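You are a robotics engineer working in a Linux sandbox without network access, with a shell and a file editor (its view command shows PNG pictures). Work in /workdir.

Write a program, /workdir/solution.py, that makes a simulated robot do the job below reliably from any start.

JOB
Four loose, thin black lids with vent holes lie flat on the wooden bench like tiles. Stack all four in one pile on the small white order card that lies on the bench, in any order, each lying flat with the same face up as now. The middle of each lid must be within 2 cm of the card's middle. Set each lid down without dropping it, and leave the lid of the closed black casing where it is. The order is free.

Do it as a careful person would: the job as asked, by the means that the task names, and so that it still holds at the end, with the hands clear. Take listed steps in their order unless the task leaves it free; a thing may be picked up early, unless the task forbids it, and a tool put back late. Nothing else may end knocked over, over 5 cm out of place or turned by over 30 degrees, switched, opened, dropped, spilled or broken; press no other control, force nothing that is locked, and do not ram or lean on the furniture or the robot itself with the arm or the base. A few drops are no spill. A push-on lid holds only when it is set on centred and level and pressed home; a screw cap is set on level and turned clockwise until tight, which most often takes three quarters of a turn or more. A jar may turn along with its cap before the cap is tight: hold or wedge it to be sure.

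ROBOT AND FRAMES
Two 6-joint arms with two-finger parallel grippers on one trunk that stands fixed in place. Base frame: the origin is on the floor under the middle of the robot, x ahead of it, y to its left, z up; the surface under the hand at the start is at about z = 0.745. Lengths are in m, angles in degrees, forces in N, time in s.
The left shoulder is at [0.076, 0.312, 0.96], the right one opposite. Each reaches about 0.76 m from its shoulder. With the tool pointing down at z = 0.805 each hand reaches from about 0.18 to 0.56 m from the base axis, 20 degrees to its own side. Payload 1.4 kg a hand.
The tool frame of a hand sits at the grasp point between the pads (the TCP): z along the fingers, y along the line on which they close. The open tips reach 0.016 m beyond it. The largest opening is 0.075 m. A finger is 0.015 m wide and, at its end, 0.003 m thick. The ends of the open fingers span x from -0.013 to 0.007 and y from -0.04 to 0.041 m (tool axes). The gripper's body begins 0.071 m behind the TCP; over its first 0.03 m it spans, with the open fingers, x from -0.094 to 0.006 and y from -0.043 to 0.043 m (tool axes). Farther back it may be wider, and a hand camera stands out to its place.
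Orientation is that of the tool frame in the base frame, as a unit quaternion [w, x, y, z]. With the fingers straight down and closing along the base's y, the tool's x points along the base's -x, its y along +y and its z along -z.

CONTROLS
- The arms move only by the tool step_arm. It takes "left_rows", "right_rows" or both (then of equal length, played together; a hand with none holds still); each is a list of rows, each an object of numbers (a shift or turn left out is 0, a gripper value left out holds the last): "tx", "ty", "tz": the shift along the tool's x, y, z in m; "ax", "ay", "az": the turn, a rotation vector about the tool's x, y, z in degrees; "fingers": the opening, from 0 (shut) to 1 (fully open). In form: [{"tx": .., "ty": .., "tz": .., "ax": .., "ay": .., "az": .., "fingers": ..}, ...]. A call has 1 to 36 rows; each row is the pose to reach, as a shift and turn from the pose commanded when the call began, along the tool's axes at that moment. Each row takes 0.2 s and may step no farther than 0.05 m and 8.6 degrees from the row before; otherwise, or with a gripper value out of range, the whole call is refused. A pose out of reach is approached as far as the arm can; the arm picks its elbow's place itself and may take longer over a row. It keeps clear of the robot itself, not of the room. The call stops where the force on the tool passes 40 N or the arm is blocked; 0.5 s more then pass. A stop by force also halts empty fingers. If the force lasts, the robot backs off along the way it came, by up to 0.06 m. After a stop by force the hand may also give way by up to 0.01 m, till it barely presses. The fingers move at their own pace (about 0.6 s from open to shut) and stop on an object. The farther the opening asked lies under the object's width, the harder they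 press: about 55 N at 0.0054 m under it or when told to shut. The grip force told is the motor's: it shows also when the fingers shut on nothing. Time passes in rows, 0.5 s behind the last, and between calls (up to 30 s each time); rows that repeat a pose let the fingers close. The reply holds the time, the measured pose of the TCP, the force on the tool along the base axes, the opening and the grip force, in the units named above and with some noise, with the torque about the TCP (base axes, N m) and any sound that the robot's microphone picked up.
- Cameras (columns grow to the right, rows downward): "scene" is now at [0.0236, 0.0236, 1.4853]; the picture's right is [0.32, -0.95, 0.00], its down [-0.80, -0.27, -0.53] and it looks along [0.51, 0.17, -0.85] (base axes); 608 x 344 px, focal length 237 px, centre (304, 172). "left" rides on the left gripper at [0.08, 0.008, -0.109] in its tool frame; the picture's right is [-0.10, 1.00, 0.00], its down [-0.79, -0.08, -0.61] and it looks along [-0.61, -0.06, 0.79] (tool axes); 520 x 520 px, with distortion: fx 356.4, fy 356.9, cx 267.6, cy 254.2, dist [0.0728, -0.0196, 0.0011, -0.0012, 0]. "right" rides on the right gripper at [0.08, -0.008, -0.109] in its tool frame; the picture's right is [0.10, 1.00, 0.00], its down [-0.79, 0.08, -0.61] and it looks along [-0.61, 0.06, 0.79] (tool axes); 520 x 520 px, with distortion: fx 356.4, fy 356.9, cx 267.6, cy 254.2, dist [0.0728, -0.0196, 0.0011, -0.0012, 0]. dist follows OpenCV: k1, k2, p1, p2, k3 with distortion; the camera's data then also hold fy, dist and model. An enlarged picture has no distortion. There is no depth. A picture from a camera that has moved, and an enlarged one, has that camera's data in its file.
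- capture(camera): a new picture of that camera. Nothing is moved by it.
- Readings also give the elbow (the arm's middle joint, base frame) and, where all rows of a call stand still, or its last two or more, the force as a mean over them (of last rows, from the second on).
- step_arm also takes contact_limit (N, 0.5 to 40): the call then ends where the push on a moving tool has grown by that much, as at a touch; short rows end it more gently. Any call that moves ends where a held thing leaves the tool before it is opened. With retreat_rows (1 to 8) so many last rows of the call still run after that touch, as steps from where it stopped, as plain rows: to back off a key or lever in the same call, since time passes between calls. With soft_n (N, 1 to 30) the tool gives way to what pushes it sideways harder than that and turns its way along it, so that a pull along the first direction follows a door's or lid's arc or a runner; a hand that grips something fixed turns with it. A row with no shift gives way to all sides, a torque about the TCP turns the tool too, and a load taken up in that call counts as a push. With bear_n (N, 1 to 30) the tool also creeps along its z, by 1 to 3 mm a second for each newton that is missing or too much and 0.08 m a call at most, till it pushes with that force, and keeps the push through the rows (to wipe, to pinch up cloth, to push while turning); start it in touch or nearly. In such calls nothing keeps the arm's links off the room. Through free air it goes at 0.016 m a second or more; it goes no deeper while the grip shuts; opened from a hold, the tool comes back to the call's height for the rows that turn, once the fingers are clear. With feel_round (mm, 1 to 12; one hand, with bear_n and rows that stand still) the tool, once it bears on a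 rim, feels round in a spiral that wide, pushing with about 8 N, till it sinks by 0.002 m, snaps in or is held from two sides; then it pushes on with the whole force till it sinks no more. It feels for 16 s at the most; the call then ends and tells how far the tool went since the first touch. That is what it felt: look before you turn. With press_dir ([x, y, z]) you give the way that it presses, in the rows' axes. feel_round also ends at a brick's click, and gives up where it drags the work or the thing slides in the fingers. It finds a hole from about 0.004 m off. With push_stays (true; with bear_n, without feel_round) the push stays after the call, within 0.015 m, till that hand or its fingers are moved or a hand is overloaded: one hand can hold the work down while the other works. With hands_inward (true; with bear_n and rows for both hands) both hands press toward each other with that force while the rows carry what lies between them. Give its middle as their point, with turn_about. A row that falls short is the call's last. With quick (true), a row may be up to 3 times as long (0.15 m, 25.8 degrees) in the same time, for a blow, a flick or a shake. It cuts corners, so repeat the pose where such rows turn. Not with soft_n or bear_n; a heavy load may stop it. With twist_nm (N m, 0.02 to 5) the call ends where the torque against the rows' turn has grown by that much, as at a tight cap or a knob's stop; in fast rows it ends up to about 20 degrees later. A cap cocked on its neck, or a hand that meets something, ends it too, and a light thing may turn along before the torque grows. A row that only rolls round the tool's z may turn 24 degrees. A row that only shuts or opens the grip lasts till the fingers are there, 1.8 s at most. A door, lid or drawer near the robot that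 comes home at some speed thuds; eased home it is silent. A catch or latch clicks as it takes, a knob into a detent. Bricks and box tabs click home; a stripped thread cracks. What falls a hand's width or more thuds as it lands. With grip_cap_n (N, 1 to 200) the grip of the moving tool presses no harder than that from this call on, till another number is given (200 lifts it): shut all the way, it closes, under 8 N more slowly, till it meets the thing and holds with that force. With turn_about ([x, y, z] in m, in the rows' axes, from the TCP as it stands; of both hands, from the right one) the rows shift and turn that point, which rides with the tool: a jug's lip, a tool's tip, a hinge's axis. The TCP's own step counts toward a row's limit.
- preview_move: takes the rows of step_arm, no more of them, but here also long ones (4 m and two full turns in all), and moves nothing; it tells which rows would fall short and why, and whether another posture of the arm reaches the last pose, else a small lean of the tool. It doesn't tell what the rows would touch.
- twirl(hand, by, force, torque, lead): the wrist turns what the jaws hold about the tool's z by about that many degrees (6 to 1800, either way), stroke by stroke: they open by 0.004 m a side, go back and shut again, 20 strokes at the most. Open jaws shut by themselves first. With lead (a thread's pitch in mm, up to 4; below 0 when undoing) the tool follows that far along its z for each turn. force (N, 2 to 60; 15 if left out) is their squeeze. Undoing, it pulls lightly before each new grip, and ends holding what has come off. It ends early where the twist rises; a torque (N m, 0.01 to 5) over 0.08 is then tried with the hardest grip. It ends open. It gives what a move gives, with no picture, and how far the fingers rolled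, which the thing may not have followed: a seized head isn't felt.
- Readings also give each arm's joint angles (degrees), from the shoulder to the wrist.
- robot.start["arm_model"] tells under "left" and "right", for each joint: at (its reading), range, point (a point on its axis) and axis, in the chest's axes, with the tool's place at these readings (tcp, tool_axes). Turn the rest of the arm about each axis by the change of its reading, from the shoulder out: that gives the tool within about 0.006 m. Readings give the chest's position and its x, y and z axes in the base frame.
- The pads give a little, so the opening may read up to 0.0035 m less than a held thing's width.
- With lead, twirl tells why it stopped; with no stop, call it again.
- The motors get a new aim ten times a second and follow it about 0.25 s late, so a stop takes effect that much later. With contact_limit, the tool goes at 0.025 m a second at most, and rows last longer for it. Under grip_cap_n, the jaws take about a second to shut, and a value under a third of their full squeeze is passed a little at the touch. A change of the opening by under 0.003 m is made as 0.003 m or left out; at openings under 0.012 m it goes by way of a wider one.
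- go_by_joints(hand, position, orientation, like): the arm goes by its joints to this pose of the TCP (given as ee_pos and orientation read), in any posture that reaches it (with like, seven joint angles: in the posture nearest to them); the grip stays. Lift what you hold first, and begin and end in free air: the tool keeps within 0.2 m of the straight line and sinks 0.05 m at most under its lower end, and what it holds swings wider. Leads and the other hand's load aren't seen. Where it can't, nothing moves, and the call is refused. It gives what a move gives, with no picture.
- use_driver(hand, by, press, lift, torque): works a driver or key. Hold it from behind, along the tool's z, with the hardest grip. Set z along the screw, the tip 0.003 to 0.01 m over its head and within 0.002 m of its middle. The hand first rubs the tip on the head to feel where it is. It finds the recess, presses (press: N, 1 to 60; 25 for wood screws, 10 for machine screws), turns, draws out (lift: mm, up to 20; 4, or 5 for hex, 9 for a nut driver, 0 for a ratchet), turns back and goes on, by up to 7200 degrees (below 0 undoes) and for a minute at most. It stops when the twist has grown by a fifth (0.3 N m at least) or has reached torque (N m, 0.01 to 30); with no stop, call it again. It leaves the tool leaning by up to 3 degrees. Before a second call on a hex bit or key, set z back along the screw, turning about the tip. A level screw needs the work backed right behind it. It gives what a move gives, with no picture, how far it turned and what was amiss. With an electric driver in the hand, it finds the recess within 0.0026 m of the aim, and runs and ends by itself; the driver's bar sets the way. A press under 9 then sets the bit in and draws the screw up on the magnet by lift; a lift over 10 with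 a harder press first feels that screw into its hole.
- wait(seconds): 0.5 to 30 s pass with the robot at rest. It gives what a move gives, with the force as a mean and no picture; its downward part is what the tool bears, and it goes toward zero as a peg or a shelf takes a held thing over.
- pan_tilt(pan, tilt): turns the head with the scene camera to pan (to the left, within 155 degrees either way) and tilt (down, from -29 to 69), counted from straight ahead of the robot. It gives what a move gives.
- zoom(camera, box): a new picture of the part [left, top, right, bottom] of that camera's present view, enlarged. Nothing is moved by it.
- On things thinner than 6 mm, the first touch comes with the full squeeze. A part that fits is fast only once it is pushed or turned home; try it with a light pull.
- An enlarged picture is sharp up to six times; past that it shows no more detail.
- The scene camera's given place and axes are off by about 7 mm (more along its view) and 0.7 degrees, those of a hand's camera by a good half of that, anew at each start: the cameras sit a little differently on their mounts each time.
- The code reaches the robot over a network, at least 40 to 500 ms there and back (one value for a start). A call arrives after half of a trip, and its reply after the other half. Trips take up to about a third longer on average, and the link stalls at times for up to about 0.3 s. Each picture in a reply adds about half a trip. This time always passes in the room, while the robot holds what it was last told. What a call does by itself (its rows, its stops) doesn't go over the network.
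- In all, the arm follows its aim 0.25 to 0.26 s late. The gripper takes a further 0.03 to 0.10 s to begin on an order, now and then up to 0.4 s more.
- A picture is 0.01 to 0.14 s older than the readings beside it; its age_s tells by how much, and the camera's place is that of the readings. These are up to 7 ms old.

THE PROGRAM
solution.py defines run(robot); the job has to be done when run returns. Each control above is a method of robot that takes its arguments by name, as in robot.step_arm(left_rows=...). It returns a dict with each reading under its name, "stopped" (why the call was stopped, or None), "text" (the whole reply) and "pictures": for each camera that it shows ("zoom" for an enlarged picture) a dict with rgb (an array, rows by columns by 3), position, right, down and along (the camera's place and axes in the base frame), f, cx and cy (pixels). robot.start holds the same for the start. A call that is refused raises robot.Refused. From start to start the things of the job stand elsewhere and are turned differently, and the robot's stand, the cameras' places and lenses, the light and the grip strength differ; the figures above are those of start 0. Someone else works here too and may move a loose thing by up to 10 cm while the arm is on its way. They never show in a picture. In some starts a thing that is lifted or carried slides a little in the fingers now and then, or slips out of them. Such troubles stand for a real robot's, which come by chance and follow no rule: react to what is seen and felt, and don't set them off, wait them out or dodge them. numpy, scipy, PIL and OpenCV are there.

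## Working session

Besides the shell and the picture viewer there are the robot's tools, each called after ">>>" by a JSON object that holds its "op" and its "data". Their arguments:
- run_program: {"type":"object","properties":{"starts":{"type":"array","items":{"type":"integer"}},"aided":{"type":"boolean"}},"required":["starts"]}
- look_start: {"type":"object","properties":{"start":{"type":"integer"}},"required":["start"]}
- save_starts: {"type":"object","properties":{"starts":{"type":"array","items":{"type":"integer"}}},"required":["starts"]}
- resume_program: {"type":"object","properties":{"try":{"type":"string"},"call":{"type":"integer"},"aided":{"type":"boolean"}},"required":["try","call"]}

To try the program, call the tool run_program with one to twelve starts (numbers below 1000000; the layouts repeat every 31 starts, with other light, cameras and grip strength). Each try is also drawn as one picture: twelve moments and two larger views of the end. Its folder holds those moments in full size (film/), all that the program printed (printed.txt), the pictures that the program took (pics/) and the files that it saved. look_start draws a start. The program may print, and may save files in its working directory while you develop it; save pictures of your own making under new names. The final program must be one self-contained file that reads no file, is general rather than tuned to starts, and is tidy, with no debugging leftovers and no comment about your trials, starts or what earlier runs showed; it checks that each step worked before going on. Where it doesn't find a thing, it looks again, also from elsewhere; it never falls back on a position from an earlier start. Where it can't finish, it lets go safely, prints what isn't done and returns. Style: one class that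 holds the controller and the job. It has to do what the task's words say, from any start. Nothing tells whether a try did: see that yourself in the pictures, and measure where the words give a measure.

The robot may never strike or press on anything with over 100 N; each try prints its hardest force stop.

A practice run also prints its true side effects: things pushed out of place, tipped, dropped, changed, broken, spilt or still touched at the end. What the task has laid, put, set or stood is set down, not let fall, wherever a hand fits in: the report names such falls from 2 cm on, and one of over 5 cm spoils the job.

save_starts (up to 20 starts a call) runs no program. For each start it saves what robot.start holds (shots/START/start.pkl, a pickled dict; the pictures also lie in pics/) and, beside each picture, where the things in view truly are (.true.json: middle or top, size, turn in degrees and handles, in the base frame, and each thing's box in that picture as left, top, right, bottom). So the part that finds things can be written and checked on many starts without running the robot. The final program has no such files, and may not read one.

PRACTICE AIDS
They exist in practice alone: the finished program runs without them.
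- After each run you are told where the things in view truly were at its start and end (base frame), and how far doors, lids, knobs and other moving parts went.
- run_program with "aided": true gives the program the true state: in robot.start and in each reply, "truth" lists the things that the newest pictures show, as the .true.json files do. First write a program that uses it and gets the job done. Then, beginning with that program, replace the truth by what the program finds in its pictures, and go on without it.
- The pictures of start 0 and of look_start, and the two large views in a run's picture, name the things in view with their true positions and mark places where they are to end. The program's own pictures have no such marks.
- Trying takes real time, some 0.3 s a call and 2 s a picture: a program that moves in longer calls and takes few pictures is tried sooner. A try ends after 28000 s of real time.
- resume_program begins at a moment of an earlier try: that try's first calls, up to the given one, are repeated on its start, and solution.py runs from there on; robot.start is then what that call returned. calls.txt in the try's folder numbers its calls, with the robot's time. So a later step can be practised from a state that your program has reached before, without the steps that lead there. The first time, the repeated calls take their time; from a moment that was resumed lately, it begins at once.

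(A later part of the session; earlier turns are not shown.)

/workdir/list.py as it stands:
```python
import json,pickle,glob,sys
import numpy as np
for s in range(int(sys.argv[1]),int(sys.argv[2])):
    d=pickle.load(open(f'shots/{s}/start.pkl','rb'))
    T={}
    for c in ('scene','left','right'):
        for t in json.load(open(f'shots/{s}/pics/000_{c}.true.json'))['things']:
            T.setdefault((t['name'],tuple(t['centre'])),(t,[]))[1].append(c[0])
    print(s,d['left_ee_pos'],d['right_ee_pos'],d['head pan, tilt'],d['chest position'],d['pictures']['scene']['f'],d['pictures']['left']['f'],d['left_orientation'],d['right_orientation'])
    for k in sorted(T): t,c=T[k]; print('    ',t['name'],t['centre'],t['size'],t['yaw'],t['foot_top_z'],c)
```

View /workdir/pics/m0.png

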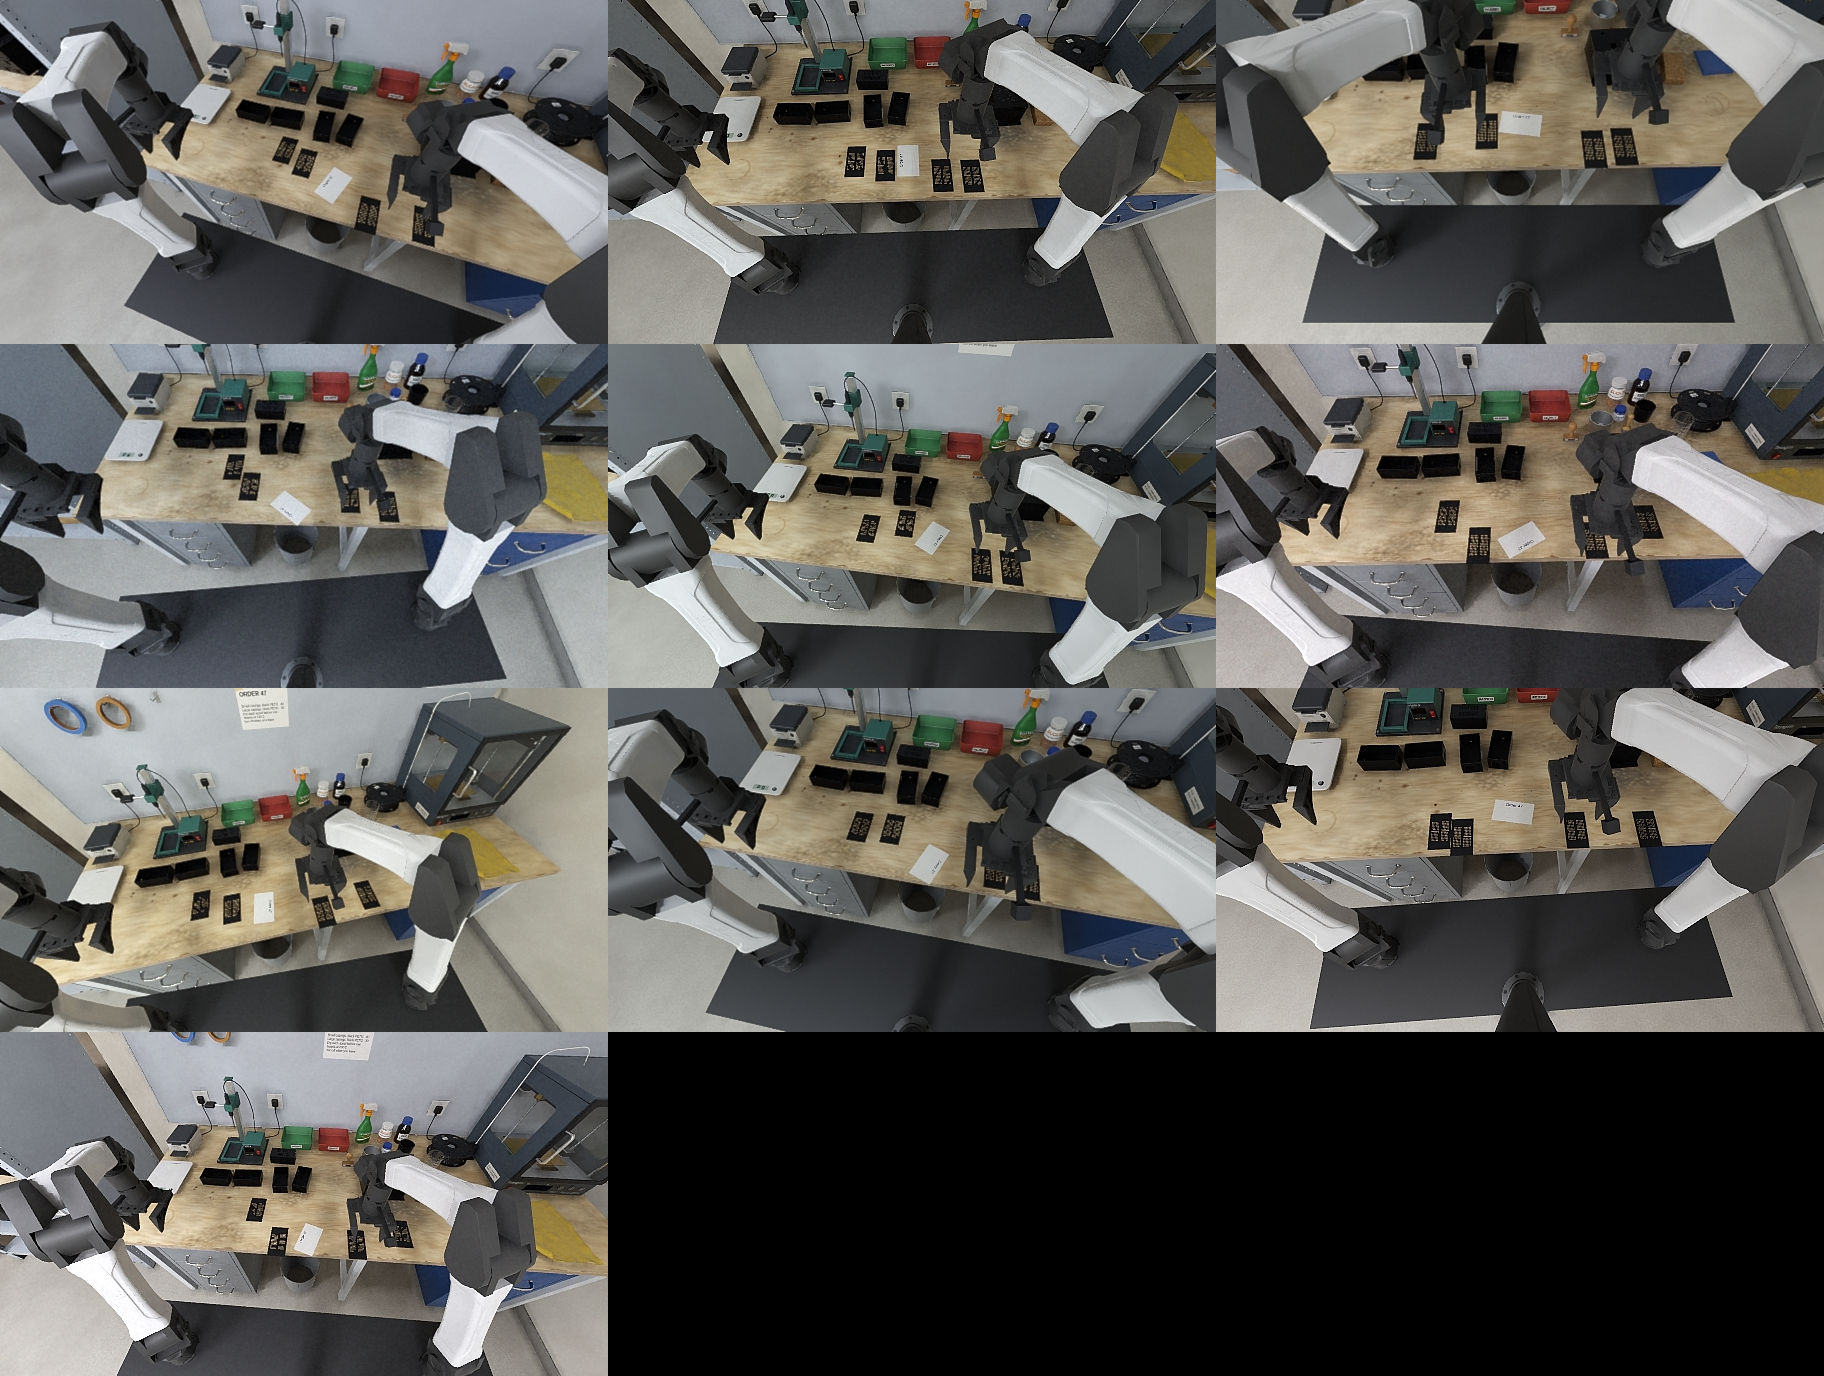

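```bash
cd /workdir; sed -i "s/t\['size'\],t\['yaw'\],t\['foot_top_z'\]/t.get('size'),t.get('yaw'),t.get('foot_top_z')/" list.py; python3 list.py 0 20; cat shots/1/pics/000_scene.true.json
```

```text
0 [0.2459, 0.4825, 1.0154] [0.3102, -0.1234, 0.9632] [18.8, 57.8] [-0.0002, 0.0001, 0.96] 236.6 356.4 [0.001, 0.0, 1.0, 0.008] [0.001, 0.0, 1.0, 0.004]
     job card [0.442, 0.065, 0.745] [0.127, 0.076, 0.0] -19.0 [0.745, 0.745] ['s', 'l', 'r']
     vented lid [0.369, -0.07, 0.747] [0.068, 0.125, 0.003] -89.0 [0.745, 0.748] ['s', 'l', 'r']
     vented lid [0.389, -0.243, 0.747] [0.068, 0.125, 0.003] -89.0 [0.745, 0.748] ['s', 'l', 'r']
     vented lid [0.497, 0.189, 0.747] [0.068, 0.125, 0.003] -89.0 [0.745, 0.748] ['s', 'l', 'r']
     vented lid [0.53, 0.279, 0.747] [0.068, 0.125, 0.003] -89.0 [0.745, 0.748] ['s', 'l', 'r']
1 [0.3327, 0.5171, 0.9545] [0.3079, -0.1276, 1.0008] [-1.7, 62.3] [-0.0, -0.0001, 0.9598] 240.7 356.4 [0.003, -0.001, 1.0, 0.008] [0.002, -0.001, 1.0, 0.006]
     first brass insert of the left prepared casing [0.674, 0.476, 0.76] None None None ['s', 'l', 'r']
     job card [0.443, 0.003, 0.745] [0.127, 0.076, 0.0] 0.0 [0.745, 0.745] ['s', 'l', 'r']
     parts scale [0.647, 0.677, 0.754] [0.17, 0.22, 0.018] -90.0 [0.745, 0.763] ['s', 'l', 'r']
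     prepared casing [0.651, 0.437, 0.768] [0.069, 0.127, 0.046] -2.0 [0.745, 0.791] ['s', 'l', 'r']
     prepared casing [0.655, 0.287, 0.768] [0.069, 0.127, 0.046] 3.0 [0.745, 0.791] ['s', 'l', 'r']
     top tool cabinet drawer [0.462, 0.493, 0.525] None None None ['s', 'l', 'r']
     vented lid [0.374, -0.215, 0.747] [0.068, 0.125, 0.003] -90.0 [0.745, 0.748] ['s', 'l', 'r']
     vented lid [0.38, -0.113, 0.747] [0.068, 0.125, 0.003] -90.0 [0.745, 0.748] ['s', 'l', 'r']
     vented lid [0.425, 0.082, 0.747] [0.068, 0.125, 0.003] -90.0 [0.745, 0.748] ['s', 'l', 'r']
     vented lid [0.444, 0.189, 0.747] [0.068, 0.125, 0.003] -90.0 [0.745, 0.748] ['s', 'l', 'r']
2 [0.3094, 0.1259, 0.9608] [0.3325, -0.2118, 0.9816] [0.5, 68.8] [0.0, 0.0001, 0.96] 267.0 356.4 [0.002, 0.001, 1.0, 0.002] [-0.001, 0.0, 1.0, 0.004]
     job card [0.449, -0.005, 0.745] [0.127, 0.076, 0.0] -98.0 [0.745, 0.745] ['s', 'l', 'r']
     prepared casing [0.653, 0.297, 0.768] [0.069, 0.127, 0.046] 4.0 [0.745, 0.791] ['s', 'l', 'r']
     rough large casing [0.677, -0.328, 0.785] [0.187, 0.165, 0.08] 94.0 [0.745, 0.825] ['s', 'l', 'r']
     small casing [0.656, 0.142, 0.768] [0.069, 0.127, 0.046] -85.0 [0.745, 0.791] ['s', 'l', 'r']
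     small casing [0.668, 0.042, 0.768] [0.069, 0.127, 0.046] -98.0 [0.745, 0.791] ['s', 'l', 'r']
     vented lid [0.36, -0.223, 0.747] [0.068, 0.125, 0.003] -89.0 [0.745, 0.748] ['s', 'l', 'r']
     vented lid [0.369, -0.314, 0.747] [0.068, 0.125, 0.003] -89.0 [0.745, 0.748] ['s', 'l', 'r']
     vented lid [0.388, 0.278, 0.747] [0.068, 0.125, 0.003] -89.0 [0.745, 0.748] ['s', 'l', 'r']
     vented lid [0.422, 0.097, 0.747] [0.068, 0.125, 0.003] -89.0 [0.745, 0.748] ['s', 'l', 'r']
3 [0.2741, 0.4464, 1.0086] [0.3509, -0.1809, 0.9063] [-4.8, 61.8] [-0.0001, -0.0001, 0.9599] 238.2 356.4 [0.001, -0.003, 1.0, 0.005] [0.003, -0.001, 1.0, 0.004]
     job card [0.444, 0.002, 0.745] [0.127, 0.076, 0.0] 45.0 [0.745, 0.745] ['s', 'l', 'r']
     rough large casing [0.709, -0.398, 0.785] [0.187, 0.165, 0.08] 86.0 [0.745, 0.825] ['s', 'l', 'r']
     vented lid [0.418, -0.334, 0.747] [0.068, 0.125, 0.003] -97.0 [0.745, 0.748] ['s', 'l', 'r']
     vented lid [0.464, -0.21, 0.747] [0.068, 0.125, 0.003] -97.0 [0.745, 0.748] ['s', 'l', 'r']
     vented lid [0.545, 0.145, 0.747] [0.068, 0.125, 0.003] -97.0 [0.745, 0.748] ['s', 'l', 'r']
     vented lid [0.641, 0.207, 0.747] [0.068, 0.125, 0.003] -97.0 [0.745, 0.748] ['s', 'l', 'r']
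4 [0.3613, 0.4776, 0.9454] [0.3402, -0.1989, 0.9527] [1.8, 53.4] [-0.0, -0.0002, 0.9601] 233.1 356.4 [0.001, -0.001, 1.0, 0.008] [0.001, -0.001, 1.0, 0.005]
     job card [0.497, -0.063, 0.745] [0.127, 0.076, 0.0] 147.0 [0.745, 0.745] ['s', 'l', 'r']
     parts scale tare button [0.661, 0.555, 0.764] None None None ['s', 'l', 'r']
     prepared casing [0.733, 0.361, 0.768] [0.069, 0.127, 0.046] -8.0 [0.745, 0.791] ['s', 'l', 'r']
     rough large casing [0.671, -0.412, 0.785] [0.187, 0.165, 0.08] 87.0 [0.745, 0.825] ['s', 'l', 'r']
     small casing [0.707, -0.043, 0.768] [0.069, 0.127, 0.046] -105.0 [0.745, 0.791] ['s', 'l', 'r']
     vented lid [0.385, -0.328, 0.747] [0.068, 0.125, 0.003] -96.0 [0.745, 0.748] ['s', 'l', 'r']
     vented lid [0.392, -0.229, 0.747] [0.068, 0.125, 0.003] -96.0 [0.745, 0.748] ['s', 'l', 'r']
     vented lid [0.528, 0.18, 0.747] [0.068, 0.125, 0.003] -96.0 [0.745, 0.748] ['s', 'l', 'r']
     vented lid [0.557, 0.039, 0.747] [0.068, 0.125, 0.003] -96.0 [0.745, 0.748] ['s', 'l', 'r']
5 [0.3414, 0.5163, 0.9046] [0.3006, -0.1458, 0.9706] [4.1, 56.4] [-0.0001, 0.0, 0.9599] 277.9 356.4 [0.001, -0.002, 1.0, 0.006] [0.001, 0.002, 1.0, 0.004]
     job card [0.442, 0.028, 0.745] [0.127, 0.076, 0.0] 125.0 [0.745, 0.745] ['s', 'l', 'r']
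     parts scale [0.664, 0.717, 0.754] [0.17, 0.22, 0.018] -85.0 [0.745, 0.763] ['s', 'l', 'r']
     prepared casing [0.69, 0.478, 0.768] [0.069, 0.127, 0.046] 3.0 [0.745, 0.791] ['s', 'l', 'r']
     prepared casing [0.708, 0.329, 0.768] [0.069, 0.127, 0.046] 8.0 [0.745, 0.791] ['s', 'l', 'r']
     top tool cabinet drawer [0.497, 0.517, 0.525] None None None ['s', 'l', 'r']
     vented lid [0.412, 0.154, 0.747] [0.068, 0.125, 0.003] -85.0 [0.745, 0.748] ['s', 'l', 'r']
     vented lid [0.454, -0.193, 0.747] [0.068, 0.125, 0.003] -85.0 [0.745, 0.748] ['s', 'l', 'r']
     vented lid [0.51, 0.271, 0.747] [0.068, 0.125, 0.003] -85.0 [0.745, 0.748] ['s', 'l', 'r']
     vented lid [0.531, -0.365, 0.747] [0.068, 0.125, 0.003] -85.0 [0.745, 0.748] ['s', 'l', 'r']
6 [0.2507, 0.483, 0.9622] [0.3168, -0.1055, 0.9674] [-9.0, 51.3] [-0.0001, 0.0, 0.9599] 210.5 356.4 [0.003, 0.0, 1.0, 0.001] [0.002, -0.002, 1.0, -0.002]
     job card [0.424, 0.092, 0.745] [0.127, 0.076, 0.0] 178.0 [0.745, 0.745] ['s', 'l', 'r']
     prepared casing [0.628, 0.537, 0.768] [0.069, 0.127, 0.046] 2.0 [0.745, 0.791] ['s', 'l', 'r']
     prepared casing [0.643, 0.388, 0.768] [0.069, 0.127, 0.046] 7.0 [0.745, 0.791] ['s', 'l', 'r']
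     rough large casing [0.695, -0.236, 0.785] [0.187, 0.165, 0.08] 97.0 [0.745, 0.825] ['s', 'l', 'r']
     vented lid [0.369, -0.134, 0.747] [0.068, 0.125, 0.003] -86.0 [0.745, 0.748] ['s', 'l', 'r']
     vented lid [0.413, -0.32, 0.747] [0.068, 0.125, 0.003] -86.0 [0.745, 0.748] ['s', 'l', 'r']
     vented lid [0.438, 0.214, 0.747] [0.068, 0.125, 0.003] -86.0 [0.745, 0.748] ['s', 'l', 'r']
     vented lid [0.473, 0.336, 0.747] [0.068, 0.125, 0.003] -86.0 [0.745, 0.748] ['s', 'l', 'r']
7 [0.2613, 0.4674, 0.9875] [0.2518, -0.1053, 1.013] [10.9, 60.7] [-0.0001, -0.0, 0.9601] 257.6 356.4 [-0.001, -0.002, 1.0, 0.007] [-0.002, 0.0, 1.0, 0.003]
     job card [0.416, 0.03, 0.745] [0.127, 0.076, 0.0] 158.0 [0.745, 0.745] ['s', 'l', 'r']
     vented lid [0.411, -0.282, 0.747] [0.068, 0.125, 0.003] -90.0 [0.745, 0.748] ['s', 'l', 'r']
     vented lid [0.427, -0.179, 0.747] [0.068, 0.125, 0.003] -90.0 [0.745, 0.748] ['s', 'l', 'r']
     vented lid [0.515, 0.289, 0.747] [0.068, 0.125, 0.003] -90.0 [0.745, 0.748] ['s', 'l', 'r']
     vented lid [0.526, 0.176, 0.747] [0.068, 0.125, 0.003] -90.0 [0.745, 0.748] ['s', 'l', 'r']
8 [0.3513, 0.4926, 0.9515] [0.2988, -0.1476, 0.9834] [-4.9, 68.8] [-0.0002, 0.0, 0.9599] 266.5 356.4 [0.001, -0.002, 1.0, 0.007] [-0.001, 0.001, 1.0, 0.002]
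     first brass insert of the left prepared casing [0.72, 0.467, 0.76] None None None ['s', 'l', 'r']
     job card [0.467, -0.006, 0.745] [0.127, 0.076, 0.0] -102.0 [0.745, 0.745] ['s', 'l', 'r']
     parts scale [0.696, 0.669, 0.754] [0.17, 0.22, 0.018] -91.0 [0.745, 0.763] ['s', 'l', 'r']
     parts scale tare button [0.609, 0.615, 0.764] None None None ['s', 'l', 'r']
     prepared casing [0.696, 0.428, 0.768] [0.069, 0.127, 0.046] -3.0 [0.745, 0.791] ['s', 'l', 'r']
     vented lid [0.376, -0.414, 0.747] [0.068, 0.125, 0.003] -91.0 [0.745, 0.748] ['s', 'l', 'r']
     vented lid [0.388, -0.195, 0.747] [0.068, 0.125, 0.003] -91.0 [0.745, 0.748] ['s', 'l', 'r']
     vented lid [0.389, 0.155, 0.747] [0.068, 0.125, 0.003] -91.0 [0.745, 0.748] ['s', 'l', 'r']
     vented lid [0.413, 0.224, 0.747] [0.068, 0.125, 0.003] -91.0 [0.745, 0.748] ['s', 'l', 'r']
9 [0.3389, 0.5085, 0.9382] [0.361, -0.157, 0.9271] [4.3, 51.3] [-0.0, -0.0001, 0.96] 215.1 356.4 [0.002, -0.001, 1.0, 0.006] [0.001, -0.001, 1.0, 0.004]
     job card [0.447, 0.014, 0.745] [0.127, 0.076, 0.0] -18.0 [0.745, 0.745] ['s', 'l', 'r']
     prepared casing [0.731, 0.468, 0.768] [0.069, 0.127, 0.046] -2.0 [0.745, 0.791] ['s', 'l', 'r']
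     rough large casing [0.751, -0.308, 0.785] [0.187, 0.165, 0.08] 93.0 [0.745, 0.825] ['s', 'l', 'r']
     vented lid [0.427, 0.132, 0.747] [0.068, 0.125, 0.003] -90.0 [0.745, 0.748] ['s', 'l', 'r']
     vented lid [0.437, -0.171, 0.747] [0.068, 0.125, 0.003] -90.0 [0.745, 0.748] ['s', 'l', 'r']
     vented lid [0.498, -0.353, 0.747] [0.068, 0.125, 0.003] -90.0 [0.745, 0.748] ['s', 'l', 'r']
     vented lid [0.572, 0.247, 0.747] [0.068, 0.125, 0.003] -90.0 [0.745, 0.748] ['s', 'l', 'r']
10 [0.2768, 0.4484, 1.0034] [0.2851, -0.1734, 1.0155] [4.8, 58.0] [-0.0001, 0.0, 0.9599] 242.7 356.4 [-0.001, -0.001, 1.0, 0.005] [-0.001, 0.0, 1.0, 0.003]
     job card [0.435, 0.022, 0.745] [0.127, 0.076, 0.0] 170.0 [0.745, 0.745] ['s', 'l', 'r']
     vented lid [0.431, -0.187, 0.747] [0.068, 0.125, 0.003] -91.0 [0.745, 0.748] ['s', 'l', 'r']
     vented lid [0.456, -0.35, 0.747] [0.068, 0.125, 0.003] -91.0 [0.745, 0.748] ['s', 'l', 'r']
     vented lid [0.511, 0.109, 0.747] [0.068, 0.125, 0.003] -91.0 [0.745, 0.748] ['s', 'l', 'r']
     vented lid [0.582, 0.211, 0.747] [0.068, 0.125, 0.003] -91.0 [0.745, 0.748] ['s', 'l', 'r']
11 [0.3583, 0.169, 0.9504] [0.3093, -0.1235, 0.9513] [9.5, 55.0] [-0.0, -0.0, 0.9598] 265.6 356.4 [0.004, 0.0, 1.0, 0.001] [0.0, -0.001, 1.0, 0.004]
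     job card [0.354, 0.026, 0.745] [0.127, 0.076, 0.0] 81.0 [0.745, 0.745] ['s', 'l', 'r']
     prepared casing [0.692, 0.284, 0.768] [0.069, 0.127, 0.046] -1.0 [0.745, 0.791] ['s', 'l', 'r']
     rough large casing [0.66, -0.341, 0.785] [0.187, 0.165, 0.08] 89.0 [0.745, 0.825] ['s', 'l', 'r']
     small casing [0.681, 0.13, 0.768] [0.069, 0.127, 0.046] -90.0 [0.745, 0.791] ['s', 'l', 'r']
     small casing [0.684, 0.029, 0.768] [0.069, 0.127, 0.046] -103.0 [0.745, 0.791] ['s', 'l', 'r']
     vented lid [0.352, -0.308, 0.747] [0.068, 0.125, 0.003] -94.0 [0.745, 0.748] ['s', 'l', 'r']
     vented lid [0.393, -0.16, 0.747] [0.068, 0.125, 0.003] -94.0 [0.745, 0.748] ['s', 'l', 'r']
     vented lid [0.461, 0.234, 0.747] [0.068, 0.125, 0.003] -94.0 [0.745, 0.748] ['s', 'l', 'r']
     vented lid [0.48, 0.092, 0.747] [0.068, 0.125, 0.003] -94.0 [0.745, 0.748] ['s', 'l', 'r']
12 [0.3762, 0.1239, 0.9069] [0.3404, -0.1993, 0.9412] [7.9, 62.8] [-0.0001, -0.0002, 0.96] 219.5 356.4 [0.006, 0.002, 1.0, 0.001] [0.001, 0.0, 1.0, 0.004]
     job card [0.411, 0.022, 0.745] [0.127, 0.076, 0.0] -5.0 [0.745, 0.745] ['s', 'l', 'r']
     prepared casing [0.707, 0.264, 0.768] [0.069, 0.127, 0.046] 3.0 [0.745, 0.791] ['s', 'l', 'r']
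     rough large casing [0.714, -0.361, 0.785] [0.187, 0.165, 0.08] 93.0 [0.745, 0.825] ['s', 'l', 'r']
     small casing [0.706, 0.109, 0.768] [0.069, 0.127, 0.046] -86.0 [0.745, 0.791] ['s', 'l', 'r']
     small casing [0.715, 0.009, 0.768] [0.069, 0.127, 0.046] -99.0 [0.745, 0.791] ['s', 'l', 'r']
     vented lid [0.403, -0.166, 0.747] [0.068, 0.125, 0.003] -90.0 [0.745, 0.748] ['s', 'l', 'r']
     vented lid [0.501, -0.411, 0.747] [0.068, 0.125, 0.003] -90.0 [0.745, 0.748] ['s', 'l', 'r']
     vented lid [0.532, 0.323, 0.747] [0.068, 0.125, 0.003] -90.0 [0.745, 0.748] ['s', 'l', 'r']
     vented lid [0.547, 0.106, 0.747] [0.068, 0.125, 0.003] -90.0 [0.745, 0.748] ['s', 'l', 'r']
13 [0.273, 0.4527, 0.9644] [0.3683, -0.1411, 0.9063] [10.7, 54.0] [0.0, -0.0, 0.96] 209.3 356.4 [-0.001, -0.003, 1.0, 0.007] [0.002, -0.002, 1.0, 0.004]
     job card [0.458, 0.015, 0.745] [0.127, 0.076, 0.0] -89.0 [0.745, 0.745] ['s', 'l', 'r']
     rough large casing [0.704, -0.325, 0.785] [0.187, 0.165, 0.08] 92.0 [0.745, 0.825] ['s', 'l', 'r']
     small casing [0.711, 0.045, 0.768] [0.069, 0.127, 0.046] -100.0 [0.745, 0.791] ['s', 'l', 'r']
     vented lid [0.385, -0.386, 0.747] [0.068, 0.125, 0.003] -91.0 [0.745, 0.748] ['s', 'l', 'r']
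     vented lid [0.425, -0.198, 0.747] [0.068, 0.125, 0.003] -91.0 [0.745, 0.748] ['s', 'l', 'r']
     vented lid [0.515, 0.181, 0.747] [0.068, 0.125, 0.003] -91.0 [0.745, 0.748] ['s', 'l', 'r']
     vented lid [0.525, 0.255, 0.747] [0.068, 0.125, 0.003] -91.0 [0.745, 0.748] ['s', 'l', 'r']
14 [0.3647, 0.4651, 0.9307] [0.3998, -0.3194, 0.9359] [-24.8, 65.7] [-0.0002, -0.0, 0.96] 212.7 356.4 [0.003, -0.001, 1.0, 0.007] [0.002, -0.004, 1.0, 0.002]
     job card [0.463, -0.068, 0.745] [0.127, 0.076, 0.0] -125.0 [0.745, 0.745] ['s', 'l', 'r']
     prepared casing [0.732, 0.381, 0.768] [0.069, 0.127, 0.046] -8.0 [0.745, 0.791] ['s', 'l', 'r']
     rough large casing [0.673, -0.392, 0.785] [0.187, 0.165, 0.08] 87.0 [0.745, 0.825] ['s', 'l', 'r']
     sanding block [0.624, -0.568, 0.76] [0.11, 0.062, 0.03] -11.0 [0.745, 0.775] ['s', 'l', 'r']
     top tool cabinet drawer [0.549, 0.454, 0.525] None None None ['s', 'l', 'r']
     vented lid [0.385, -0.42, 0.747] [0.068, 0.125, 0.003] -96.0 [0.745, 0.748] ['s', 'l', 'r']
     vented lid [0.394, -0.187, 0.747] [0.068, 0.125, 0.003] -96.0 [0.745, 0.748] ['s', 'l', 'r']
     vented lid [0.483, 0.049, 0.747] [0.068, 0.125, 0.003] -96.0 [0.745, 0.748] ['s', 'l', 'r']
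     vented lid [0.497, 0.176, 0.747] [0.068, 0.125, 0.003] -96.0 [0.745, 0.748] ['s', 'l', 'r']
15 [0.2862, 0.4309, 0.9532] [0.3157, -0.2363, 0.9406] [-22.5, 68.8] [-0.0002, -0.0, 0.9601] 210.1 356.4 [-0.005, 0.0, 1.0, 0.004] [0.002, 0.002, 1.0, 0.003]
     job card [0.45, -0.05, 0.745] [0.127, 0.076, 0.0] 126.0 [0.745, 0.745] ['s', 'l', 'r']
     rough large casing [0.642, -0.397, 0.785] [0.187, 0.165, 0.08] 87.0 [0.745, 0.825] ['s', 'l', 'r']
     vented lid [0.331, -0.447, 0.747] [0.068, 0.125, 0.003] -96.0 [0.745, 0.748] ['s', 'l', 'r']
     vented lid [0.46, -0.197, 0.747] [0.068, 0.125, 0.003] -96.0 [0.745, 0.748] ['s', 'l', 'r']
     vented lid [0.507, 0.065, 0.747] [0.068, 0.125, 0.003] -96.0 [0.745, 0.748] ['s', 'l', 'r']
     vented lid [0.549, 0.26, 0.747] [0.068, 0.125, 0.003] -96.0 [0.745, 0.748] ['s', 'l', 'r']
16 [0.3148, 0.5418, 0.9345] [0.3756, -0.1152, 0.906] [12.7, 65.1] [-0.0, -0.0, 0.96] 267.8 356.4 [0.001, -0.002, 1.0, 0.007] [-0.002, -0.003, 1.0, 0.004]
     job card [0.516, 0.08, 0.745] [0.127, 0.076, 0.0] 5.0 [0.745, 0.745] ['s', 'l', 'r']
     parts scale [0.655, 0.77, 0.754] [0.17, 0.22, 0.018] -85.0 [0.745, 0.763] ['s', 'l', 'r']
     prepared casing [0.681, 0.532, 0.768] [0.069, 0.127, 0.046] 3.0 [0.745, 0.791] ['s', 'l', 'r']
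     rough large casing [0.767, -0.239, 0.785] [0.187, 0.165, 0.08] 98.0 [0.745, 0.825] ['s', 'l', 'r']
     top tool cabinet drawer [0.488, 0.57, 0.525] None None None ['s', 'l', 'r']
     vented lid [0.476, -0.141, 0.747] [0.068, 0.125, 0.003] -85.0 [0.745, 0.748] ['s', 'l', 'r']
     vented lid [0.481, -0.277, 0.747] [0.068, 0.125, 0.003] -85.0 [0.745, 0.748] ['s', 'l', 'r']
     vented lid [0.483, 0.166, 0.747] [0.068, 0.125, 0.003] -85.0 [0.745, 0.748] ['s', 'l', 'r']
     vented lid [0.58, 0.319, 0.747] [0.068, 0.125, 0.003] -85.0 [0.745, 0.748] ['s', 'l', 'r']
17 [0.2545, 0.4758, 0.9911] [0.3163, -0.1016, 0.9542] [-8.4, 56.2] [0.0001, 0.0001, 0.9601] 246.8 356.4 [-0.002, 0.0, 1.0, 0.005] [-0.003, -0.001, 1.0, 0.002]
     job card [0.367, 0.07, 0.745] [0.127, 0.076, 0.0] 147.0 [0.745, 0.745] ['s', 'l', 'r']
     rough large casing [0.665, -0.311, 0.785] [0.187, 0.165, 0.08] 92.0 [0.745, 0.825] ['s', 'l', 'r']
     small casing [0.669, 0.06, 0.768] [0.069, 0.127, 0.046] -100.0 [0.745, 0.791] ['s', 'l', 'r']
     vented lid [0.353, -0.287, 0.747] [0.068, 0.125, 0.003] -91.0 [0.745, 0.748] ['s', 'l', 'r']
     vented lid [0.368, 0.18, 0.747] [0.068, 0.125, 0.003] -91.0 [0.745, 0.748] ['s', 'l', 'r']
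     vented lid [0.457, -0.139, 0.747] [0.068, 0.125, 0.003] -91.0 [0.745, 0.748] ['s', 'l', 'r']
     vented lid [0.492, 0.291, 0.747] [0.068, 0.125, 0.003] -91.0 [0.745, 0.748] ['s', 'l', 'r']
18 [0.2669, 0.4611, 1.0091] [0.3032, -0.1369, 1.0114] [15.4, 59.2] [0.0001, 0.0, 0.9601] 226.8 356.4 [-0.001, -0.001, 1.0, 0.007] [0.002, -0.002, 1.0, 0.007]
     job card [0.466, 0.019, 0.745] [0.127, 0.076, 0.0] 135.0 [0.745, 0.745] ['s', 'l', 'r']
     vented lid [0.462, 0.145, 0.747] [0.068, 0.125, 0.003] -90.0 [0.745, 0.748] ['s', 'l', 'r']
     vented lid [0.474, -0.27, 0.747] [0.068, 0.125, 0.003] -90.0 [0.745, 0.748] ['s', 'l', 'r']
     vented lid [0.494, -0.165, 0.747] [0.068, 0.125, 0.003] -90.0 [0.745, 0.748] ['s', 'l', 'r']
     vented lid [0.515, 0.223, 0.747] [0.068, 0.125, 0.003] -90.0 [0.745, 0.748] ['s', 'l', 'r']
19 [0.3962, 0.3016, 0.9399] [0.2645, -0.0634, 1.0083] [-1.1, 58.7] [-0.0002, 0.0001, 0.9601] 253.4 356.4 [0.005, 0.004, 1.0, 0.003] [0.0, 0.001, 1.0, 0.007]
     first brass insert of the left prepared casing [0.676, 0.573, 0.76] None None None ['s', 'l', 'r']
     job card [0.388, 0.119, 0.745] [0.127, 0.076, 0.0] 106.0 [0.745, 0.745] ['s', 'l', 'r']
     prepared casing [0.655, 0.532, 0.768] [0.069, 0.127, 0.046] 1.0 [0.745, 0.791] ['s', 'l', 'r']
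     prepared casing [0.667, 0.383, 0.768] [0.069, 0.127, 0.046] 6.0 [0.745, 0.791] ['s', 'l', 'r']
     small casing [0.675, 0.228, 0.768] [0.069, 0.127, 0.046] -83.0 [0.745, 0.791] ['s', 'l', 'r']
     small casing [0.69, 0.129, 0.768] [0.069, 0.127, 0.046] -96.0 [0.745, 0.791] ['s', 'l', 'r']
     vented lid [0.426, 0.247, 0.747] [0.068, 0.125, 0.003] -87.0 [0.745, 0.748] ['s', 'l', 'r']
     vented lid [0.458, -0.156, 0.747] [0.068, 0.125, 0.003] -87.0 [0.745, 0.748] ['s', 'l', 'r']
     vented lid [0.502, -0.012, 0.747] [0.068, 0.125, 0.003] -87.0 [0.745, 0.748] ['s', 'l', 'r']
     vented lid [0.511, 0.335, 0.747] [0.068, 0.125, 0.003] -87.0 [0.745, 0.748] ['s', 'l', 'r']
{"time_s": 0.0, "things": [{"name": "vented lid", "centre": [0.444, 0.189, 0.747], "size": [0.068, 0.125, 0.003], "yaw": -90.0, "tilt": 0, "foot_top_z": [0.745, 0.748], "box": [236, 146, 258, 177]}, {"name": "job card", "centre": [0.443, 0.003, 0.745], "size": [0.127, 0.076, 0.0], "yaw": 0.0, "tilt": 0, "foot_top_z": [0.745, 0.745], "box": [289, 145, 311, 177]}, {"name": "vented lid", "centre": [0.425, 0.082, 0.747], "size": [0.068, 0.125, 0.003], "yaw": -90.0, "tilt": 0, "foot_top_z": [0.745, 0.748], "box": [267, 150, 287, 182]}, {"name": "vented lid", "centre": [0.38, -0.113, 0.747], "size": [0.068, 0.125, 0.003], "yaw": -90.0, "tilt": 0, "foot_top_z": [0.745, 0.748], "box": [323, 159, 346, 192]}, {"name": "vented lid", "centre": [0.374, -0.215, 0.747], "size": [0.068, 0.125, 0.003], "yaw": -90.0, "tilt": 0, "foot_top_z": [0.745, 0.748], "box": [352, 159, 377, 193]}, {"name": "prepared casing", "centre": [0.651, 0.437, 0.768], "size": [0.069, 0.127, 0.046], "yaw": -2.0, "tilt": 0, "foot_top_z": [0.745, 0.791], "box": [165, 103, 206, 125]}, {"name": "first brass insert of the left prepared casing",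 "centre": [0.674, 0.476, 0.76], "moves": "slides", "axis": [0.0, 0.0, -1.0], "now": 0.0, "shut_open": [0.0, 0.005]}, {"name": "parts scale", "centre": [0.647, 0.677, 0.754], "size": [0.17, 0.22, 0.018], "yaw": -90.0, "tilt": 0, "foot_top_z": [0.745, 0.763], "box": [94, 96, 154, 142]}, {"name": "prepared casing", "centre": [0.655, 0.287, 0.768], "size": [0.069, 0.127, 0.046], "yaw": 3.0, "tilt": 0, "foot_top_z": [0.745, 0.791], "box": [206, 100, 244, 124]}, {"name": "top tool cabinet drawer", "centre": [0.462, 0.493, 0.525], "handles": [[0.306, 0.494, 0.546]], "moves": "slides", "axis": [-1.0, 0.01, 0.0], "now": 0.0, "shut_open": [0.0, 0.335], "box": [136, 203, 225, 220]}]}
```

View /workdir/pics/m1.png

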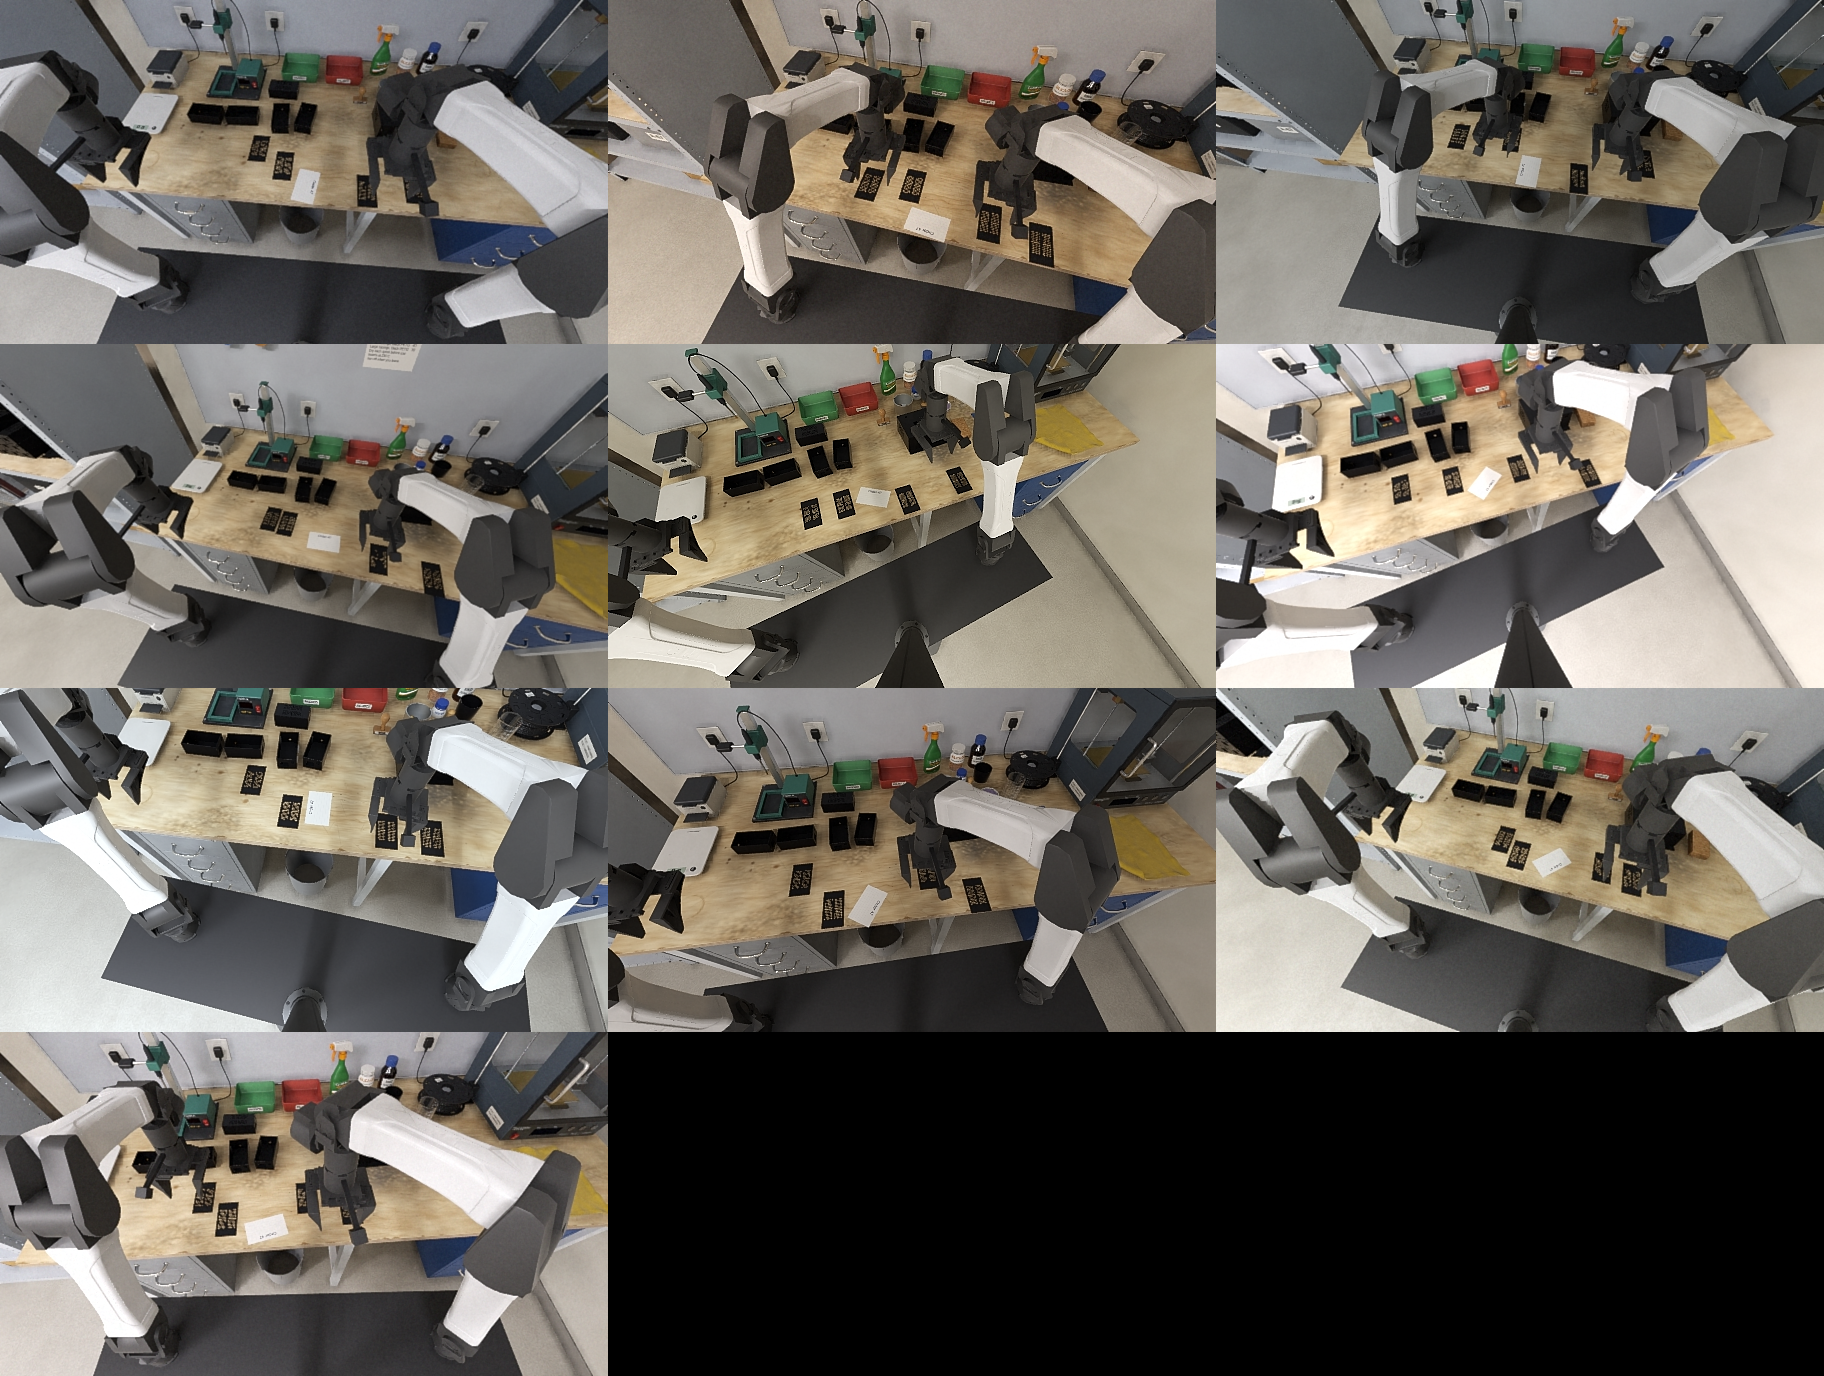

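```bash
cd /workdir; cat > solution.py <<'E'
import numpy as np, pickle
from scipy.spatial.transform import Rotation as Ro
DOWN=np.diag([-1.,1,-1])
LOG=[]
def run(robot):
    S={'r':robot.start}
    def note(r,tag):
        if 'left_ee_pos' in r: S['r']=r
        LOG.append((tag,r))
        print(tag,'|',r.get('time'),r.get('stopped'),list(r.get('pictures',{})),*[(k,r.get(k)) for k in ('right_ee_pos','right_orientation','right_force','right_wrist_torque','right_width','right_finger_force')])
        return r
    def pose(h):
        r=S['r'];q=r[h+'_orientation']
        return np.array(r[h+'_ee_pos']),Ro.from_quat(q[1:]+q[:1]).as_matrix()
    def rows(h,p,R,step=0.03,**kw):
        p0,R0=pose(h)
        d=R0.T@(np.array(p)-p0);a=Ro.from_matrix(R0.T@R).as_rotvec(degrees=True)
        n=int(max(1,np.ceil(np.linalg.norm(d)/step),np.ceil(np.linalg.norm(a)/6)))
        return [dict(zip(('tx','ty','tz','ax','ay','az'),map(float,np.r_[d,a]*(i+1)/n)),**kw) for i in range(n)]
    def go(h,p,R=DOWN,tag='go'):
        return note(robot.step_arm(**{h+'_rows':rows(h,p,R)}),tag+str(np.round(p,4)))
    T=robot.start['truth'];print(T)
    T=T['things'] if isinstance(T,dict) else T
    r=go('left',[0.2,0.55,1.0]);print(r['text']);print(r.keys())
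    go('right',[0.2,-0.55,1.0])
    r=note(robot.pan_tilt(pan=0,tilt=58),'pan');print(r['text'])
    r=note(robot.zoom(camera='scene',box=[154,87,454,257]),'zoom');print(r['text'],r.keys(),{k:(v.shape if k=='rgb' else v) for k,v in r['pictures']['zoom'].items()})
    r=note(robot.zoom(camera='scene',box=[300,150,400,250]),'zoom');print({k:(v.shape if k=='rgb' else v) for k,v in r['pictures']['zoom'].items()})
    lid=sorted([t for t in T if t['name']=='vented lid'],key=lambda t:t['centre'][1])[0]
    c=np.array(lid['centre'])
    go('right',c+[0,0,.15])
    for z in (.1,.06,.04):
        go('right',c+[0,0,z])
    r=note(robot.capture(camera='right'),'cap');print(r['text'])
    r=note(robot.zoom(camera='right',box=[130,80,410,360]),'zoomr');print({k:(v.shape if k=='rgb' else v) for k,v in r['pictures']['zoom'].items()})
    note(robot.zoom(camera='scene',box=[330,150,430,250]),'zoom')
    for i in range(14):
        note(robot.step_arm(right_rows=[{'tz':0.003}]*3),'down')
    note(robot.zoom(camera='right',box=[130,80,410,360]),'zoomr')
    note(robot.zoom(camera='scene',box=[330,150,430,250]),'zoom')
    note(robot.step_arm(right_rows=[{'tz':-0.03},{'tz':-0.06}]),'up')
    for f in (0.5,0,1):
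        note(robot.step_arm(right_rows=[{'fingers':f}]),'fing')
        note(robot.zoom(camera='right',box=[130,80,410,360]),'zoomr')
    pickle.dump(LOG,open('log.pkl','wb'))
E
```

```text
(no output)
```

>>> {"op": "run_program", "data": {"starts": [0], "aided": true}}

```text
start 0: the program ran to its end; ended at 42 s after 35 calls; force stops 0; side effects: none; picture: runs/002_start0/film.png
truly, at the start (base frame, m): vented lid middle [0.53, 0.279, 0.747], turned -89.0 degrees; job card middle [0.442, 0.065, 0.745], turned -19.0 degrees; vented lid middle [0.497, 0.189, 0.747], turned -89.0 degrees; vented lid middle [0.369, -0.07, 0.747], turned -89.0 degrees; vented lid middle [0.389, -0.243, 0.747], turned -89.0 degrees
truly, at the end (base frame, m): vented lid middle [0.53, 0.279, 0.747], turned -89.0 degrees; job card middle [0.442, 0.065, 0.745], turned -19.0 degrees; vented lid middle [0.497, 0.189, 0.747], turned -89.0 degrees; vented lid middle [0.369, -0.07, 0.747], turned -89.0 degrees; vented lid middle [0.389, -0.243, 0.747], turned -89.0 degrees; rough large casing middle [0.694, -0.304, 0.785], turned 94.0 degrees; sanding block middle [0.666, -0.484, 0.76], turned -4.0 degrees; small casing middle [0.685, 0.067, 0.768], turned -98.0 degrees
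('right_force', [-2.7, 0.5, 7.0]) ('right_wrist_torque', [-0.2, -0.08, 0.06]) ('right_width', 0.0748) ('right_finger_force', 0.1)
down | 33.3 None [] ('right_ee_pos', [0.3891, -0.2439, 0.7595]) ('right_orientation', [0.002, 0.002, 1.0, -0.004]) ('right_force', [-4.0, 0.1, 10.3]) ('right_wrist_torque', [-0.26, -0.06, 0.06]) ('right_width', 0.0748) ('right_finger_force', 0.0)
down | 34.6 None [] ('right_ee_pos', [0.3891, -0.2441, 0.7592]) ('right_orientation', [0.002, 0.003, 1.0, -0.004]) ('right_force', [-3.8, 0.2, 10.8]) ('right_wrist_torque', [-0.25, -0.04, 0.05]) ('right_width', 0.0748) ('right_finger_force', 0.1)
zoomr | None None ['zoom'] ('right_ee_pos', None) ('right_orientation', None) ('right_force', None) ('right_wrist_torque', None) ('right_width', None) ('right_finger_force', None)
zoom | None None ['zoom'] ('right_ee_pos', None) ('right_orientation', None) ('right_force', None) ('right_wrist_torque', None) ('right_width', None) ('right_finger_force', None)
up | 36.5 None [] ('right_ee_pos', [0.382, -0.2446, 0.7959]) ('right_orientation', [-0.011, 0.002, 1.0, -0.007]) ('right_force', [0.4, -0.3, -2.2]) ('right_wrist_torque', [0.01, -0.01, 0.04]) ('right_width', 0.0751) ('right_finger_force', 0.0)
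fing | 37.7 None [] ('right_ee_pos', [0.3824, -0.2446, 0.796]) ('right_orientation', [-0.011, 0.003, 1.0, -0.005]) ('right_force', [0.9, 0.5, -1.9]) ('right_wrist_torque', [0.01, -0.03, 0.02]) ('right_width', 0.038) ('right_finger_force', 0.2)
zoomr | None None ['zoom'] ('right_ee_pos', None) ('right_orientation', None) ('right_force', None) ('right_wrist_torque', None) ('right_width', None) ('right_finger_force', None)
fing | 39.6 None [] ('right_ee_pos', [0.3823, -0.2443, 0.796]) ('right_orientation', [-0.011, 0.002, 1.0, -0.006]) ('right_force', [1.0, 0.3, -2.4]) ('right_wrist_torque', [0.0, 0.02, -0.02]) ('right_width', 0.0) ('right_finger_force', 42.1)
zoomr | None None ['zoom'] ('right_ee_pos', None) ('right_orientation', None) ('right_force', None) ('right_wrist_torque', None) ('right_width', None) ('right_finger_force', None)
fing | 41.4 None [] ('right_ee_pos', [0.3822, -0.2441, 0.7966]) ('right_orientation', [-0.011, 0.002, 1.0, -0.005]) ('right_force', [-2.1, -0.4, -1.2]) ('right_wrist_torque', [0.0, -0.05, 0.03]) ('right_width', 0.0751) ('right_finger_force', 0.0)
zoomr | None None ['zoom'] ('right_ee_pos', None) ('right_orientation', None) ('right_force', None) ('right_wrist_torque', None) ('right_width', None) ('right_finger_force', None)
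```

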